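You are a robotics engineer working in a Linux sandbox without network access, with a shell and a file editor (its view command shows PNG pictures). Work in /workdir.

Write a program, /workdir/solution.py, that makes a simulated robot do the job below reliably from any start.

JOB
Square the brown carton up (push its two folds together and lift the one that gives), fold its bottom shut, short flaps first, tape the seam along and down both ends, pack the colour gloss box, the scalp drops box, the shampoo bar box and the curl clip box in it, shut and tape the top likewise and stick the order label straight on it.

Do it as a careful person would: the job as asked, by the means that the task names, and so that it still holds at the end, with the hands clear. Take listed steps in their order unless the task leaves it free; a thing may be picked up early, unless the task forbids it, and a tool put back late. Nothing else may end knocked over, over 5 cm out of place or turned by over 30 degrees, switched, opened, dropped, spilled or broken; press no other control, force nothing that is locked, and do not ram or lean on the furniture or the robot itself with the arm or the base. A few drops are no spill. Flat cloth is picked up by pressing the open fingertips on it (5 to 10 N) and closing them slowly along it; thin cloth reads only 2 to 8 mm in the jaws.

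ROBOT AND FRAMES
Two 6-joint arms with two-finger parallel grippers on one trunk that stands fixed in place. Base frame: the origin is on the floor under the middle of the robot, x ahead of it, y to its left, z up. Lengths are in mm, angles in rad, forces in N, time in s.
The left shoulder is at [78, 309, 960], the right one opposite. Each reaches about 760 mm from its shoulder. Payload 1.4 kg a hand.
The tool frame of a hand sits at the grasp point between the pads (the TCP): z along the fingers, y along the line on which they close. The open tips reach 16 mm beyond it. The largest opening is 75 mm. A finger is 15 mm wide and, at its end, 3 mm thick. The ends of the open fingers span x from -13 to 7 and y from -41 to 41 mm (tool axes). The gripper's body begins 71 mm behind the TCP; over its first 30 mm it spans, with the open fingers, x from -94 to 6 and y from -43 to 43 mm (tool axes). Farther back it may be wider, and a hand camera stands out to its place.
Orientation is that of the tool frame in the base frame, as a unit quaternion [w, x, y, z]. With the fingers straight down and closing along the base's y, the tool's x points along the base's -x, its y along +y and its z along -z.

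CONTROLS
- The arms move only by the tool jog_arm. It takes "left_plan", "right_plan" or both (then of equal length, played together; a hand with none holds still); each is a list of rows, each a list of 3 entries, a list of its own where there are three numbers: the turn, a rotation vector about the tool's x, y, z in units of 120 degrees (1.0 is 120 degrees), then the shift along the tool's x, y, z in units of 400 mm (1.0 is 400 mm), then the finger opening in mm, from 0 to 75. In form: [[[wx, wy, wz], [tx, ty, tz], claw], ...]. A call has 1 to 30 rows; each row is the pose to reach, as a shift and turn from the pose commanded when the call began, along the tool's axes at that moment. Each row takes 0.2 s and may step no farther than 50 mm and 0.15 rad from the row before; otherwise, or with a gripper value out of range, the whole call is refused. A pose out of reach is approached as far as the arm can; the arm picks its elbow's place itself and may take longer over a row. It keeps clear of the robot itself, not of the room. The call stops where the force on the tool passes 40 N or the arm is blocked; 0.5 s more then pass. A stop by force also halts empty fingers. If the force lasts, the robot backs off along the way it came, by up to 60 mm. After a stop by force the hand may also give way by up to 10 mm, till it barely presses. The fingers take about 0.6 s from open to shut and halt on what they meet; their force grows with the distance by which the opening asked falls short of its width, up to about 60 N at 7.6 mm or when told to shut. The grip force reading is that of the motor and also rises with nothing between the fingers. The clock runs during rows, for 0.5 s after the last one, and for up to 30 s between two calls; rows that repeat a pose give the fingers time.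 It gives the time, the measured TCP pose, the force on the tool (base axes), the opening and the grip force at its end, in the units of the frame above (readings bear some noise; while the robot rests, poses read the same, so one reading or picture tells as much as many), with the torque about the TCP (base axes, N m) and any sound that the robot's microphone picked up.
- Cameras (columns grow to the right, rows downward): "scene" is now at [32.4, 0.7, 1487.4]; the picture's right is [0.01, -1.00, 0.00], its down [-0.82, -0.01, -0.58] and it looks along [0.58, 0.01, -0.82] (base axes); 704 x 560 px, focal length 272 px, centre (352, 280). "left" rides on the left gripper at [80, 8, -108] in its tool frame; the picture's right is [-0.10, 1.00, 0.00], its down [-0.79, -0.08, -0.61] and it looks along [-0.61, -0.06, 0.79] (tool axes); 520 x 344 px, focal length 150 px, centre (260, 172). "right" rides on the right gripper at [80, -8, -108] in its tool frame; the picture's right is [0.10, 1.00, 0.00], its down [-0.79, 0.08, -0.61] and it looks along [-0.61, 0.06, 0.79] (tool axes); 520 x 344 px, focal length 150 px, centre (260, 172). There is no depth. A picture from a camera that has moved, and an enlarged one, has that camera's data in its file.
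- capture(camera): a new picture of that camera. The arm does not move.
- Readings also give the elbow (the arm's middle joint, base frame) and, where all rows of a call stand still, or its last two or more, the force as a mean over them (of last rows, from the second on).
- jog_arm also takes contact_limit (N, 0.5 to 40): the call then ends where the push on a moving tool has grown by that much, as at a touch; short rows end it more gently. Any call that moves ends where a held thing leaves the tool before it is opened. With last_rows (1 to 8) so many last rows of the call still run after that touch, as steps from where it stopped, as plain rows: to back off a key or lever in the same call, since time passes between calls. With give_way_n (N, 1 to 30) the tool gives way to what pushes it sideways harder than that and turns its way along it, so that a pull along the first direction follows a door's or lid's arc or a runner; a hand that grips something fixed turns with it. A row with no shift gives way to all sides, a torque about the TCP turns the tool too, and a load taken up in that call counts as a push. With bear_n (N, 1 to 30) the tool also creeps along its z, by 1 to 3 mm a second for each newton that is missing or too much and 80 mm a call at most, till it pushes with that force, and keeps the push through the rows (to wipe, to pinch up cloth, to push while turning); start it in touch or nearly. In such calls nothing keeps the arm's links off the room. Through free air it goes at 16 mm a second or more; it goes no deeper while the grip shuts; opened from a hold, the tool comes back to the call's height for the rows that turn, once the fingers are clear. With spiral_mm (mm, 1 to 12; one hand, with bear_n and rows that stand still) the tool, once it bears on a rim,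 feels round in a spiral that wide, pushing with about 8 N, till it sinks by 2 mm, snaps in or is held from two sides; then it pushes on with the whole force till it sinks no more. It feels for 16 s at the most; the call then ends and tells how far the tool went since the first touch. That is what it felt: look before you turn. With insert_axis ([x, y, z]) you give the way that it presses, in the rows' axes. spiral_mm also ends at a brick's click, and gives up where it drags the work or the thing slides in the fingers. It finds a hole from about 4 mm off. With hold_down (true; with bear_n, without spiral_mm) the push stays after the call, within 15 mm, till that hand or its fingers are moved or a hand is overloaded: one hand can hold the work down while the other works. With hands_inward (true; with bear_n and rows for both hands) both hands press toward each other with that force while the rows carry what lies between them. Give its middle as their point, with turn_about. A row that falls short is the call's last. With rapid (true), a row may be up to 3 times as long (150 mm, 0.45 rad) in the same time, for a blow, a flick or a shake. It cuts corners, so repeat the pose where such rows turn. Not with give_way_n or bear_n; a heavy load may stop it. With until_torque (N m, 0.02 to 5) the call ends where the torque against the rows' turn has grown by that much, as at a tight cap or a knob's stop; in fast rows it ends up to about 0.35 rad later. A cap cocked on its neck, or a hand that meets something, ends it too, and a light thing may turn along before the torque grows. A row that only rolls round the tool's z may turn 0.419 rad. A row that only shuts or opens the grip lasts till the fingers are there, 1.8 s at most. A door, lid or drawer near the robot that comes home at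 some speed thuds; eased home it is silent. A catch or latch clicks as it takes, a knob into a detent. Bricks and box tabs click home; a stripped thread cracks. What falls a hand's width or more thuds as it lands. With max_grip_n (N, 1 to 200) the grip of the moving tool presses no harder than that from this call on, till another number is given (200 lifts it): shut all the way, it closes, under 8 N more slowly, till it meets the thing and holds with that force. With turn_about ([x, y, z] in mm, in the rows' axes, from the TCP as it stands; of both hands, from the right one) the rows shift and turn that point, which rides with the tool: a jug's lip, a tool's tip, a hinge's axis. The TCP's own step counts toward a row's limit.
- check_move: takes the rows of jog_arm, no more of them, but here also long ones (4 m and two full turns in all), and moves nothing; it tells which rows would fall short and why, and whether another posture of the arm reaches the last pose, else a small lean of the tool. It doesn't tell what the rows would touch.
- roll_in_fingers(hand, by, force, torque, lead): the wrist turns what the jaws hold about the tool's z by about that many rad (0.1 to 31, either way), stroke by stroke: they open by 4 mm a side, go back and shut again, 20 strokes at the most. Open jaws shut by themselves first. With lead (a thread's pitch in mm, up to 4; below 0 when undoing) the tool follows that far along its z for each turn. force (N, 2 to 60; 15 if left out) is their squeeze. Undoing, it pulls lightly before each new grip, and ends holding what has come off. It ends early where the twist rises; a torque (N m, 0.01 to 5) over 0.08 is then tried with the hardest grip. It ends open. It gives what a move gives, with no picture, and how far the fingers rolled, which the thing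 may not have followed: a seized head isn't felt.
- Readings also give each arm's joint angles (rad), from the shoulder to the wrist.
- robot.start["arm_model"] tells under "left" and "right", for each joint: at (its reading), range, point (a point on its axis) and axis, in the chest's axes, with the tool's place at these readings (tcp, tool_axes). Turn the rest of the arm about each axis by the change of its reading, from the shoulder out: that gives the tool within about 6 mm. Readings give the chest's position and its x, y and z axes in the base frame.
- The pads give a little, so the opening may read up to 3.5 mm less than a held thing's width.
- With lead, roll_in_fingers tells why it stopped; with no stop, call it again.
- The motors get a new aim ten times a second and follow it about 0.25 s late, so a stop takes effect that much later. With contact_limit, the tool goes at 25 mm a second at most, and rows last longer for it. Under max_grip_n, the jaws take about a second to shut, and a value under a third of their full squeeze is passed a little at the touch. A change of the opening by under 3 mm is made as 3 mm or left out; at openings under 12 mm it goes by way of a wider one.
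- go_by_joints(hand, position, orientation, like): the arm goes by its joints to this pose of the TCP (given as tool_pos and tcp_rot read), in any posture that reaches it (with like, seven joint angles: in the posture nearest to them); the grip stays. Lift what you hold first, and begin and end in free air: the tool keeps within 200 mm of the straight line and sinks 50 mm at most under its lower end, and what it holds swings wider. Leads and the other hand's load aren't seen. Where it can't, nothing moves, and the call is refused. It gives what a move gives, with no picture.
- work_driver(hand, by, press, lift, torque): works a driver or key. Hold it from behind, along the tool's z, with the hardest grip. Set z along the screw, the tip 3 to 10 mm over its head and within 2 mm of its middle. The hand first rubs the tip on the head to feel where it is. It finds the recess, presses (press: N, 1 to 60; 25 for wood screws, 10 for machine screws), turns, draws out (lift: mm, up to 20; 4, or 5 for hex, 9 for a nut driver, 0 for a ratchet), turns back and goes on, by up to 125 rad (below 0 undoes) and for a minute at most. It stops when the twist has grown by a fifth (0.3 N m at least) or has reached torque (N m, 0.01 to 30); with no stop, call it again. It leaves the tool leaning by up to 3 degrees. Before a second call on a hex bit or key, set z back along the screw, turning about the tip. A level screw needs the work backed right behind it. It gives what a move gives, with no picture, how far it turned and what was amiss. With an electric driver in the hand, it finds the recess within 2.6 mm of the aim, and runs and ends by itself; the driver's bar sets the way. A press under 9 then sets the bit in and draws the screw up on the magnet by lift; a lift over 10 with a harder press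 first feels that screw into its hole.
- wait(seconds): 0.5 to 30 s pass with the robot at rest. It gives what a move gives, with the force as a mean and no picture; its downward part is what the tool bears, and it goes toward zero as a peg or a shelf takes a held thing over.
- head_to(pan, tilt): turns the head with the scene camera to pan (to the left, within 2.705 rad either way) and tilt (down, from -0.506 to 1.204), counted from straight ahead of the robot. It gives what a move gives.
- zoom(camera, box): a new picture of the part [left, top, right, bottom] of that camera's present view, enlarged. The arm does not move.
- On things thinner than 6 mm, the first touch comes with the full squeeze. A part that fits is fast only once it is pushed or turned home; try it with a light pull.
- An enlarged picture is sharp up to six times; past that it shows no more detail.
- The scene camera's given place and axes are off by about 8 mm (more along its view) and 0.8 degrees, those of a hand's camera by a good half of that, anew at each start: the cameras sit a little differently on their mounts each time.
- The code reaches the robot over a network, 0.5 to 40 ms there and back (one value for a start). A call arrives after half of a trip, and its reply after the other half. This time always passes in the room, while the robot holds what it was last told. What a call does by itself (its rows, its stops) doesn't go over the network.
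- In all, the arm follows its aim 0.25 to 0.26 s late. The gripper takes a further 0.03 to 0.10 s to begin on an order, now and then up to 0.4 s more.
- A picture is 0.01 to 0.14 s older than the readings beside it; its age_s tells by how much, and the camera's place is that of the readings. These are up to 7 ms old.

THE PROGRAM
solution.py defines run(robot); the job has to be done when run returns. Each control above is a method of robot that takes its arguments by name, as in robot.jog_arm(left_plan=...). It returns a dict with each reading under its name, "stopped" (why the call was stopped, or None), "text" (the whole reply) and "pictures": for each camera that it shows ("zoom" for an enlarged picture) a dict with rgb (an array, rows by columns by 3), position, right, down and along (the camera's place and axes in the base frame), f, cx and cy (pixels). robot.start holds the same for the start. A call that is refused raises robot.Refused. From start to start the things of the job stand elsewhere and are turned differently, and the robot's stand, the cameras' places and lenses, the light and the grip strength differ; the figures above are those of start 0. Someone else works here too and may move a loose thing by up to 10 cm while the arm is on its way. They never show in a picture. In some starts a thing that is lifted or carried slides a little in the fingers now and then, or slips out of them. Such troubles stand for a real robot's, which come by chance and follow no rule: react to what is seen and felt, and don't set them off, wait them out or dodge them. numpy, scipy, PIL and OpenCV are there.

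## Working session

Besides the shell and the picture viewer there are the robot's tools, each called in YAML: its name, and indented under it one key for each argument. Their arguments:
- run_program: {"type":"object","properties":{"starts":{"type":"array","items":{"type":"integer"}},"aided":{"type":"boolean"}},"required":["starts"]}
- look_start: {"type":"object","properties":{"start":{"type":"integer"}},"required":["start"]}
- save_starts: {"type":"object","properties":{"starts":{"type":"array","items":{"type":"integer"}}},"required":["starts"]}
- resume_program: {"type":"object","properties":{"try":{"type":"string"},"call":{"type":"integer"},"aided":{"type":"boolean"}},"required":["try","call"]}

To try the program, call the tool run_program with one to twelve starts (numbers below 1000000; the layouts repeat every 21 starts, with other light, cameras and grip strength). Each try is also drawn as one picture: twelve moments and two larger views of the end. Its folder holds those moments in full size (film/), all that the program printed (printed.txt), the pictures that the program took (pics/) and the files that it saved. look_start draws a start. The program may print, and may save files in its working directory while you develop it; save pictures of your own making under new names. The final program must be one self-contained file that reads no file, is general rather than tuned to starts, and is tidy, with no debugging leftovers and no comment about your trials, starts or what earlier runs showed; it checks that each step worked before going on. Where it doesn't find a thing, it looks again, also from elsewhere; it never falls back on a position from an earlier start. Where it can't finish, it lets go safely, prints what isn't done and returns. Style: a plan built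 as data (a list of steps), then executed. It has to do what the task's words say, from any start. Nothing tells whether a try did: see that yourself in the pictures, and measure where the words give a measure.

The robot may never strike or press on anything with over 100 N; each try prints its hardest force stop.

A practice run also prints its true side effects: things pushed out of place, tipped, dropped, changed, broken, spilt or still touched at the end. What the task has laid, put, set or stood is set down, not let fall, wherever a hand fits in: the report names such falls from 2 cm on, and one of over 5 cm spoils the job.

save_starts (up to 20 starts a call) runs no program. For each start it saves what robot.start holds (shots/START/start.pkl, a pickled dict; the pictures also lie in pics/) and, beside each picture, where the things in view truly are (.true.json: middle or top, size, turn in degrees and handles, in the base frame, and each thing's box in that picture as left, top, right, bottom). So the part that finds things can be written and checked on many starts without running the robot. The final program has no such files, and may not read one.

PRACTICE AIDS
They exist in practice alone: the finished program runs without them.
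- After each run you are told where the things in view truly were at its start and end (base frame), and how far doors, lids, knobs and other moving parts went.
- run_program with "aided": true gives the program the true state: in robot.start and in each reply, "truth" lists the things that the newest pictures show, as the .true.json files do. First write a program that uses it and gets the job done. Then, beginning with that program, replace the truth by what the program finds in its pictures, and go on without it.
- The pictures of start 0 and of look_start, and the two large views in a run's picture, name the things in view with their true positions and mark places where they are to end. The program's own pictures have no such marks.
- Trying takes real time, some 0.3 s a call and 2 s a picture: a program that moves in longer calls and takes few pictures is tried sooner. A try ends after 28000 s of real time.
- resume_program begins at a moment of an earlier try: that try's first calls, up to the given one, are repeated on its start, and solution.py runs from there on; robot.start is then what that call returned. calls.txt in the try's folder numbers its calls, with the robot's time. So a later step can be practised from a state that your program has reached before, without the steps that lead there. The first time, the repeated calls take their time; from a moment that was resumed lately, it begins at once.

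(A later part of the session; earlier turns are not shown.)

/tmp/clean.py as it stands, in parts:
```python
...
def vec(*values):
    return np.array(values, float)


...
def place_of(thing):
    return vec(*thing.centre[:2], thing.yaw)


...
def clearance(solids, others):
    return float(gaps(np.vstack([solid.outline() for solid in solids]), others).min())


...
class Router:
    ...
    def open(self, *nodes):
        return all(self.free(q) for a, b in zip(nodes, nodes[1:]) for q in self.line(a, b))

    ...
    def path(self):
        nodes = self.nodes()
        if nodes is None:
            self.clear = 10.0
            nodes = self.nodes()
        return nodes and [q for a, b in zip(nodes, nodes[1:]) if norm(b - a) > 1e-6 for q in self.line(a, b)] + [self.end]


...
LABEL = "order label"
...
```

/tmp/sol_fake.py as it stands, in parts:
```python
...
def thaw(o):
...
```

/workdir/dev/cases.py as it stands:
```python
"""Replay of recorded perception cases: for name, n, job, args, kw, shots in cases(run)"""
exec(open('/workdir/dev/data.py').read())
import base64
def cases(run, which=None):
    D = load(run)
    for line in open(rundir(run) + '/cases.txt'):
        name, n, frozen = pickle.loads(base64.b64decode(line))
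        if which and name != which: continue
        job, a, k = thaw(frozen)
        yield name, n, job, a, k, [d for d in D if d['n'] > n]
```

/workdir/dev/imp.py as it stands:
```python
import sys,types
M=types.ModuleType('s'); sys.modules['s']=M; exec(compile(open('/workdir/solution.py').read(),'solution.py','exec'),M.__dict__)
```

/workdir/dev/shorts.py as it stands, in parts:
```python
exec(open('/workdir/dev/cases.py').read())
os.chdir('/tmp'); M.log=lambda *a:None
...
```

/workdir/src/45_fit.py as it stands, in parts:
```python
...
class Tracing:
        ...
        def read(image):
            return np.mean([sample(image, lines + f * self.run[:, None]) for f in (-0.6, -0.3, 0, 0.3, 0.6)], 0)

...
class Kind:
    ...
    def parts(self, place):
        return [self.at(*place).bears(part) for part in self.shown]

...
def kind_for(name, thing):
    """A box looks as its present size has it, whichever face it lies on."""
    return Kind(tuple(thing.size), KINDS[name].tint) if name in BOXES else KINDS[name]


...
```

```bash
cd /workdir; cat src/78_label.py; cat src/80_plan.py
```

```text
# ---------------------------------------------------------------- labelling

PINCH, TACK = vec(-42, 23, 0), vec(36, 0, 0)
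PITCHES = (0, 10, 20, 30)


def label_holds():
    """The ways to take the label by its faces, at a corner that stands off the feeder."""
    axes = [(side, frame(heading(-side * slant), y=up * EZ)) for side, slant, up in product((1, -1), (0, 15, 30, 45, 60), (1, -1))]
    return [Hold(PINCH * (1, side, 1) - R @ vec(-3, 0, TIP), R, 0, 28) for side, R in axes]


def pitched(label, pitch):
    """The label as it would point if it did not bend, with the held end pitched down so much."""
    axes = label.axes @ rot(EY, pitch)
    return Solid(label.at(PINCH[0], 0, 0) - PINCH[0] * axes[:, 0], axes, label.size)


def label_places(carton, hold):
    """The label along the seam on either long flap, with the held corner at the carton's edge."""
    ways = unit(level(carton.along)) * [[1], [-1]]
    return [Solid(on_seam(carton, 0, 0.5) + 36 * np.sign(hold.p[1]) * np.cross(EZ, x), frame(EZ, x=x), vec(*KINDS[LABEL].size)) for x in ways]


def laying(hold, place, pitch):
    """The waypoints that bring the label down to this place, backward, so that its drooping end trails."""
    way = hold.on(pitched(place, pitch), 0)
    return [way.moved(ahead * place.axes[:, 0] + above * EZ) for ahead, above in ((15 + pitch, 65 + pitch), (5 + pitch / 2, 30 + pitch / 2), (0, 6))]


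def plan_pressing(job, hand, points, beside, solids, lean=48):
    """The tool axes with which a hand presses on these points, clear of the other hand at this waypoint; and the ease."""
    def stations(h, R):
        return [(touching(point, -EZ, R, 9), solids) if h == hand else (beside, TRUNK) for point in points[:4:3] + points[-4::3]]

    R, ease = job.aim(stations, {hand: downward(lean), OTHER[hand]: [beside.R]})
    return R.get(hand), ease


def best_laying(job, hand, hold, carton):
    """The label's place on this carton and its pitch with which this hold lays it most easily, for the other hand to tack it; and the ease."""
    solids = job.solids("carton", LABEL) + carton.solids()

    def checks(option):
        ways = laying(hold, *option)
        yield from job.body.eases(hand, [(way.moved(2 * EZ), solids) for way in ways], True)
        yield plan_pressing(job, OTHER[hand], [option[0].at(*TACK)], ways[-1], solids, 12)[1]

    return best_of([(pitch / 150, (place, pitch)) for place in label_places(carton, hold) for pitch in PITCHES], checks)


def plan_labelling(job):
    """The hand, its hold and pitch at the feeder, and where the carton is to stand; and the ease."""
    label, start, around = job.things[LABEL], job.carton, job.solids("carton", LABEL)
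    stands = [(0, start)] + [(0.05 + abs(twist) / 400, start.placed(*job.work_spot, start.yaw + twist)) for twist in (20, 40, 60)]

    def checks(option):
        hand, hold, pitch, there = option
        pick = hold.on(pitched(label, pitch))
        yield from job.body.eases(hand, [(way, around + there.solids()) for way in (pick, pick.moved(-45 * unit(level(pick.R[:, 2]))))], True)
        yield best_laying(job, hand, hold, there)[1]

    return best_of([(cost + pitch / 150, (hand, hold, pitch, there)) for hand, hold, pitch, (cost, there) in product(SIDE, label_holds(), PITCHES, stands)], checks)


def take_label(job):
    body, label = job.body, find(job, LABEL)
    hand, hold, pitch, there = feasible(plan_labelling(job), "take the label")
    log('LABEL', hand, np.sign(hold.p[1]), 'slant', round(azimuth(hold.R[:,2])), 'cam', round(azimuth(hold.R[:,0])), 'pitch', pitch)
    bring(job, there.centre[:2], there.yaw, 30)
    pick = hold.on(pitched(label, pitch))
    job.travel(exact=1, **{hand: pick.moved(-45 * unit(level(pick.R[:, 2])))})
    body.move(**{hand: pick}, step=10, exact=2, tag='round')
    body.move(**{hand: Way(grip=0.0)}, hold=6, tag='shut')
    body.move(**{hand: [Way(pick.p + label.axes @ shift) for shift in (vec(-20, 0, 30), vec(-50, 0, 110))]}, step=6, tag='peel')
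    job.held = Held(LABEL, hand, hold, label, Solid(pick.p, pick.R, ZERO).local(pitched(label, pitch)))
    body.arms[hand].load = load_of(LABEL, job.held.seat)
    del job.things[LABEL]


def check_feeder(job, hand, label):
    """See that the label's place on the feeder is no longer white, as far as the arms leave it open to view."""
    picture = job.eyes.look("scene", label.centre, 300)
    points = np.array([[label.at(*point) for point in grid((-45, 46, 10), (-28, 29, 8), (0, 1))]])
    log('   feeder', sample(white(picture) * ~picture.hidden, picture.pixels(points)).mean())
    if sample(white(picture) * ~picture.hidden, picture.pixels(points)).mean() > 0.5:
        job.body.arms[hand].load, job.held, job.things[LABEL] = Load(), None, label
        raise Failed("the label is still on the feeder")


def label_on_carton(job, near, sure):
    """The label as the head sees it on the carton near this place; None if it is not there."""
    kind = replace(KINDS[LABEL], foot=near.centre[2], sure=sure)
    found = kind.confirm(place_of(near), [job.eyes.look("scene", near.centre, 300)], [])
    log('   label', near.centre, round(near.yaw, 1), found, truth_of(job, LABEL), truth_of(job, 'brown carton'))
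    return None if found is None else kind.at(*found)


def press_on(job, hand, points):
    """Press on one point after the other, and stay on the last."""
    R = feasible(plan_pressing(job, hand, points, job.body.arms[OTHER[hand]].goal, job.solids()), "press the label down")
    job.travel(**{hand: touching(points[0], -EZ, R, -35)})
    job.body.move(**{hand: touching(points[0], -EZ, R, -8)}, exact=2, tag='near')
    job.body.move(**{hand: [touching(point, -EZ, R, push) for point in points for push in (-8, 0, 9, 9, 9, 0, -8)][:-2]}, hold=2, tag='pressed')


def straighten(job, goal, pitch):
    """Shift and turn the hand that holds the label over the carton till the label shows where it should be."""
    aim = goal
    for _ in range(3):
        seen = label_on_carton(job, goal.moved(2 * EZ), 0.6)
        if seen is None or abs(goal.local(seen).centre[1]) < 4 and abs(goal.local(seen).yaw) < 2:
            return
        aim = aim.moved(-goal.local(seen).centre[1] * goal.axes[:, 1], -goal.local(seen).yaw)
        job.body.move(**{job.held.hand: laying(job.held.hold, aim, pitch)[-1]}, step=3, turn=2, exact=2)


def lay_label(job):
    """Lay the label on the carton and let go while the other hand tacks it down. Once it touches, it must not be lifted: the carton would come along."""
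    measure(job)
    if not job.held:
        take_label(job)
    body, hand, hold, origin = job.body, job.held.hand, job.held.hold, job.held.origin
    arm, (goal, pitch) = body.arms[hand], feasible(best_laying(job, hand, hold, job.carton), "lay the label")
    log('   lay pitch', pitch)
    job.travel(exact=1, **{hand: laying(hold, goal, pitch)[0]})
    check_feeder(job, hand, origin)
    with suppress(Failed):
        body.move(**{hand: laying(hold, goal, pitch)[1:]}, step=5, exact=2, tag='laid')
        arm.load = Load()
        straighten(job, goal, pitch)
        press_on(job, OTHER[hand], [goal.at(*TACK)])
    job.held, job.things[LABEL] = None, goal
    body.move(**{hand: Way(arm.goal.p + 4 * EZ, grip=12.0)}, hold=3)
    body.move(**{hand: arm.goal.moved(45 * (EZ / 4 - arm.goal.R[:, 2]))}, step=5, tag='out')
    body.move(**{OTHER[hand]: body.arms[OTHER[hand]].goal.moved(35 * EZ, ZERO)}, step=12)
    job.park()
    check_feeder(job, hand, origin)


def press_label(job):
    """Press the label down all over, from the tacked end on."""
    carton, label = measure(job), label_on_carton(job, job.things[LABEL], 0.7)
    if label is None:
        raise Failed("the label is not on the carton")
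    points = [label.at(along, (-1)**k * aside, 0) for k, along in enumerate(range(48, -49, -16)) for aside in (-27, -9, 9, 27)]
    hand = max(SIDE, key=lambda hand: plan_pressing(job, hand, points, job.body.arms[OTHER[hand]].goal, job.solids())[1])
    press_on(job, hand, points)
    job.body.move(**{hand: job.body.arms[hand].goal.moved(35 * EZ, ZERO)}, step=12)
    job.park()
    carton, label = measure(job), label_on_carton(job, label, 0.7)
    if label is None or abs(wrap(label.yaw - carton.yaw, 180)) > 6:
        raise Failed("the label is not straight on the carton")


# ---------------------------------------------------------------- the plan

ATTEMPTS = 4


@dataclass
class Step:
    what: str
    do: callable
    args: tuple = ()


PLAN = [Step("look the table over", survey),
        Step("make room for the carton", make_room),
        Step("square the carton up", square_up),
        Step("fold the bottom's short flaps", fold_short, (BOTTOM,)),
        Step("fold the bottom's long flaps", fold_long, (BOTTOM,)),
        Step("tape the bottom over one end", tape, (BOTTOM,)),
        Step("tape the bottom over the other end", tape, (BOTTOM,)),
        Step("turn the carton upright", turn_upright),
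        *(Step(f"pack the {name}", pack, (name,)) for name in BOXES),
        Step("fold the top's short flaps", fold_short, (TOP,)),
        Step("fold the top's long flaps", fold_long, (TOP,)),
        Step("tape the top over one end", tape, (TOP,)),
        Step("tape the top over the other end", tape, (TOP,)),
        Step("lay the label on the carton", lay_label),
        Step("press the label down", press_label),
        Step("put the tape gun back", return_gun)]


def let_go(job, for_good):
    """After a mishap: stop pushing, let go of what should not be held, put back what is, and take the hands away.

    The label, which would stick wherever it is put, stays in the hand while there is another try.
    """
    body = job.body
    for hand in SIDE:
        body.halt(hand)
    if job.slipped():
        note_fall(job)
    body.move(**{h: Way(grip=min(arm.width + 30, OPEN) if job.idle(h) and not arm.goal.grip and arm.width > 1 else None) for h, arm in body.arms.items()},
              hold=3)
    for hand in SIDE:
        with suppress(Crowded):
            body.back_off(hand, job.solids())
    with suppress(Failed):
        job.park(*filter(job.idle, SIDE))
    if job.held and (job.held.name != LABEL or for_good):
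        put_back(job)
    job.park(*filter(job.idle, SIDE))


def attempt(job, step):
    """Whether the step was done; after a mishap it is begun again from a new look."""
    for k in range(1, ATTEMPTS + 1):
        try:
            step.do(job, *step.args)
            return True
        except (Failed, job.body.robot.Refused) as mishap:
            print(f"{step.what}: {mishap}")
            log('MISHAP', step.what, mishap, '#', job.body.robot.n)
        for _ in range(3):
            with suppress(Failed, job.body.robot.Refused):
                let_go(job, k == ATTEMPTS)
                break
        else:
            break
    return False


def run(robot):
    job = Job(robot)
    for k, step in enumerate(PLAN):
        if not attempt(job, step):
            print("Not done: " + "; ".join(left.what for left in PLAN[k:]) + ".")
            return
    print("The carton is packed, taped and labelled.")
```

```bash
cd /workdir; cat dev/data.py; ls dev; grep -n "def clearance" -A16 src/*.py; grep -n "leaflet" src/*.py | cut -c1-200
```

```text
exec(open('/workdir/dev/imp.py').read())
from s import *
import json,glob,time,pickle,os,sys
from PIL import Image
def rundir(run): return f"/workdir/runs/{run}" if os.path.isdir(f"/workdir/runs/{run}") else glob.glob(f"/workdir/runs/{run}*")[0]
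def load(run):
    d=rundir(run)
    rows=[json.loads(l) for l in open(d+'/truth.jsonl')]
    fs=sorted(glob.glob(d+'/pics/*.png'),key=lambda f:int(os.path.basename(f).split('_')[0])); fs=[f for f in fs if not os.path.basename(f).startswith('000')]
    out=[]; k=len(fs)-1
    for r in rows[::-1]:
        want='zoom' if r['call']=='zoom' else r['args']['camera']
        while not fs[k].endswith(want+'.png'): k-=1
        f=fs[k]; k-=1
        j=json.load(open(f[:-4]+'.json')); j['rgb']=np.array(Image.open(f).convert('RGB'))
        out.append(dict(name=os.path.basename(f)[:-4],cam=r['args']['camera'],shot=j,read=r['read'],truth=r['truth'],n=r['n'],call=r['call']))
    return out[::-1]
class Still:
    def __init__(s,start): s.start=start
def start_of(run):
    d=rundir(run); P={}
    for c in ('scene','left','right'):
        j=json.load(open(f'{d}/pics/000_{c}.json')); j['rgb']=np.array(Image.open(f'{d}/pics/000_{c}.png').convert('RGB')); P[c]=j
    return P
def restore(run,step='cal'):
    import base64
    n,s=open(rundir(run)+f'/state_{step}.txt').read().split()
    return thaw(pickle.loads(base64.b64decode(s))[2])
def placed(job,d):
    job.body.take(scalars(d['read'])); p=job.eyes.placed(Picture.given(d['cam'],d['shot'])); return replace(p,hidden=p.covered(job.body.spheres()))
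def draw(im,pic,solids,col=(255,0,0),k=1):
    for s in solids:
        c=s.corners()
        if pic.depth(c).min()<20: continue
        u=(pic.pixels(c)+.5)*k-.5
        for bit in (1,2,4):
            for i in range(8):
                if not i&bit: cv2.line(im,tuple((u[i]*16).astype(int).tolist()),tuple((u[i|bit]*16).astype(int).tolist()),col,1,cv2.LINE_AA,4)
    return im
def sheet(ims,cols,name='a',w=None):
    w=w or 1500//cols; ims=[cv2.resize(i,(w,int(w*i.shape[0]/i.shape[1])),interpolation=cv2.INTER_AREA) for i in ims]; h=max(i.shape[0] for i in ims)
    W=np.zeros((h*((len(ims)+cols-1)//cols),w*cols,3),np.uint8)
    for k,i in enumerate(ims): W[k//cols*h:k//cols*h+i.shape[0],k%cols*w:(k%cols+1)*w]=i
    Image.fromarray(W).save(f'/workdir/v/{name}.png')
def scalars(r): return {k:(v[0] if len(v)==1 else v) for k,v in r.items()}
RUNS=['060_start0','061_start1','060_start2']+[f'061_start{k}' for k in range(3,14)]+['060_start20']

def traced(pic,solids,k=2,box=None,col=(0,255,255)):
    im=cv2.resize(pic.rgb,None,fx=k,fy=k,interpolation=cv2.INTER_CUBIC); t=Tracing(pic,solids,[],None,3)
    for a,r in zip(t.at,t.run): cv2.line(im,tuple((((a-r/4+.5)*k-.5)*16).astype(int).tolist()),tuple((((a+r/4+.5)*k-.5)*16).astype(int).tolist()),col,1,cv2.LINE_AA,4)
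    if box and len(t.at):
        c=(t.at.min(0)+t.at.max(0))/2*k; h=np.ptp(t.at,axis=0).max()*k*.6+6
        im=cv2.getRectSubPix(im,(int(2*h),int(2*h)),tuple(c.tolist()))
    return im
all.sh
cal.py
cal12.pkl
cal2.py
cal3.py
cal4.py
cal5.py
cal6.py
cal7.py
cases.py
clean.py
colours.py
core.py
cset.py
data.py
design.py
e1.py
e10.py
e11.py
e12.py
e13.py
e13b.py
e14.py
e2.py
e3.py
e4.py
e5.py
e6.py
e7.py
e8.py
e9.py
fake.py
fit.py
guard.py
harness.py
ik.py
imp.py
kin.py
last.sh
lay.py
layouts.py
lg.sh
lib0.py
longs.py
mk.sh
mont.py
pics.py
reach.py
reach2.py
replay.py
resurvey.py
shorts.py
sub.py
sum.sh
tr.py
vis.py
x0.py
x1.py
x10.py
x11.py
x12.py
x13.py
x14.py
x15.py
x16.py
x17.py
x18.py
x19.py
x2.py
x20.py
x21.py
x22.py
x23.py
x24.py
x25.py
x26.py
x3.py
x30.py
x31.py
x32.py
x4.py
x5.py
x6.py
x7.py
x8.py
x9.py
xlabel.py
xlay.py
xp.py
xprobe.py
src/10_geometry.py:169:def clearance(solids, others):
src/10_geometry.py-170-    return float(gaps(np.vstack([solid.outline() for solid in solids]), others).min())
src/10_geometry.py-171-
src/10_geometry.py-172-
src/10_geometry.py-173-BARELY = 0.05
src/10_geometry.py-174-
src/10_geometry.py-175-
src/10_geometry.py-176-def best_of(options, checks, enough=np.inf):
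src/10_geometry.py-177-    """The best of some (cost, option) pairs, and its ease: the least that its checks give, 1 at most.
src/10_geometry.py-178-
src/10_geometry.py-179-    An option is worth its ease less its cost, and much less if it can barely be done.
src/10_geometry.py-180-    The checks are drawn one by one, and no more of them once the option cannot win; the first option that is easy enough ends the search.
src/10_geometry.py-181-    """
src/10_geometry.py-182-    best, easy, worth = None, -np.inf, -np.inf
src/10_geometry.py-183-    for cost, option in sorted(options, key=lambda pair: pair[0]):
src/10_geometry.py-184-        if 1 - cost <= worth or easy >= enough:
src/10_geometry.py-185-            break
src/45_fit.py:250:    "leaflet": Kind((193, 420, 265), white, 0.6, yaws=range(-30, 31, 3), shown=[EASEL], tinted=[block((-45, 0, -125), (110, 430, 2))],
src/60_job.py:175:        if found is not None and clearance(kind.parts(found), [job.things["leaflet"]]) > -25:
src/60_job.py:221:    The farther a fit is from what is known, the better it has to be; one that reaches into the leaflet is none.
src/60_job.py:230:        fits = [(carton, score) for carton, score in fits if score > 0.39 and clearance(carton.solids(), [job.things["leaflet"]]) > -25]
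src/62_survey.py:67:    note("leaflet", ((near + 300, far - 70), (right + 200, left - 200)))
```

```bash
cd /workdir; cat > /tmp/f1.py <<'EOF'
exec(open('/workdir/dev/cases.py').read())
import glob
worst={}
for d in sorted(glob.glob('/workdir/runs/10[3-8]_start*')):
    run=os.path.basename(d)
    if not os.path.exists(d+'/cases.txt'): continue
    try:
        for line in open(d+'/cases.txt'):
            name,n,frozen=pickle.loads(base64.b64decode(line))
            if name!='find': continue
            job,a,k=thaw(frozen)
            nm=a[0]
            if nm not in job.things: continue
            thing=job.things[nm]; kind=kind_for(nm,thing)
            c=clearance(kind.parts(place_of(thing)),[job.things['leaflet']])
            if c<worst.get(nm,(1e9,))[0]: worst[nm]=(round(c,1),run,n)
            if c<0: print(run,n,nm,round(c,1),place_of(thing).round())
    except Exception as e: print(run,'err',repr(e)[:100])
print(worst)
for line in open('/workdir/runs/108_start81/cases.txt'):
    name,n,frozen=pickle.loads(base64.b64decode(line))
    if name=='find':
        job,a,k=thaw(frozen)
        if a[0]==LABEL:
            kind=kind_for(LABEL,job.things[LABEL]); print(n,place_of(job.things[LABEL]).round(), job.things['leaflet'].centre.round(), [round(clearance(kind.parts(vec(785,-109,y)),[job.things['leaflet']]),1) for y in (0,45,90)])
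EOF
python3 /tmp/f1.py
```

```text
103_start76 1315 tape gun -6.7 [ 553. -607.   72.]
103_start76 1326 tape gun -6.7 [ 553. -607.   72.]
108_start81 1285 order label -38.4 [ 786. -109.   -5.]
108_start81 1311 order label -39.9 [ 787. -109.   -6.]
{'colour gloss box': (203.9, '108_start85', 632), 'scalp drops box': (169.9, '103_start75', 100), 'shampoo bar box': (137.7, '108_start92', 101), 'curl clip box': (89.6, '103_start77', 102), 'tape gun': (-6.7, '103_start76', 1315), 'order label': (-39.9, '108_start81', 1311)}
1228 [705.  60.  -8.] [ 883. -291.  872.] [-40.7, -33.5, -23.9]
1254 [706.  61.  -8.] [ 883. -291.  872.] [-40.7, -33.5, -23.9]
1285 [ 786. -109.   -5.] [ 883. -291.  872.] [-40.7, -33.5, -23.9]
1311 [ 787. -109.   -6.] [ 883. -291.  872.] [-40.7, -33.5, -23.9]
```

```bash
cd /workdir; cat dev/all.sh; (time dev/all.sh - - 0 1) 2>&1 | tail -n 12 | cut -c1-250
```

```text
#!/bin/bash
# all.sh last from K... : dry runs, two at a time
cp /workdir/solution.py /tmp/sol_fake.py; export OMP_NUM_THREADS=1; last=$1; from=$2; shift 2; [ $from = - ] && from=
printf '%s\n' "$@" | xargs -P2 -I{} sh -c "echo {} \$(python3 /workdir/dev/fake.py {} $last $from 2>&1 | tail -1) \$(grep -c '^carry' /tmp/fake/{}/out.txt) carries \$(grep -c '!!\|no route' /tmp/fake/{}/out.txt) warn \$(grep '^==' /tmp/fake/{}/out.txt | tail -1) \$(grep 'Failed:\|Error' /tmp/fake/{}/out.txt | tail -1)"
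0 failed in lay 8 carries 0 warn == tape4 done #790 t=1544.7 cpu=8.9 TypeError: <lambda>() takes 1 positional argument but 3 were given
1 failed in lay 7 carries 1 warn == tape4 done #765 t=1515.4 cpu=9.0 TypeError: <lambda>() takes 1 positional argument but 3 were given

real	3m26.795s
user	6m35.383s
sys	0m0.260s
```

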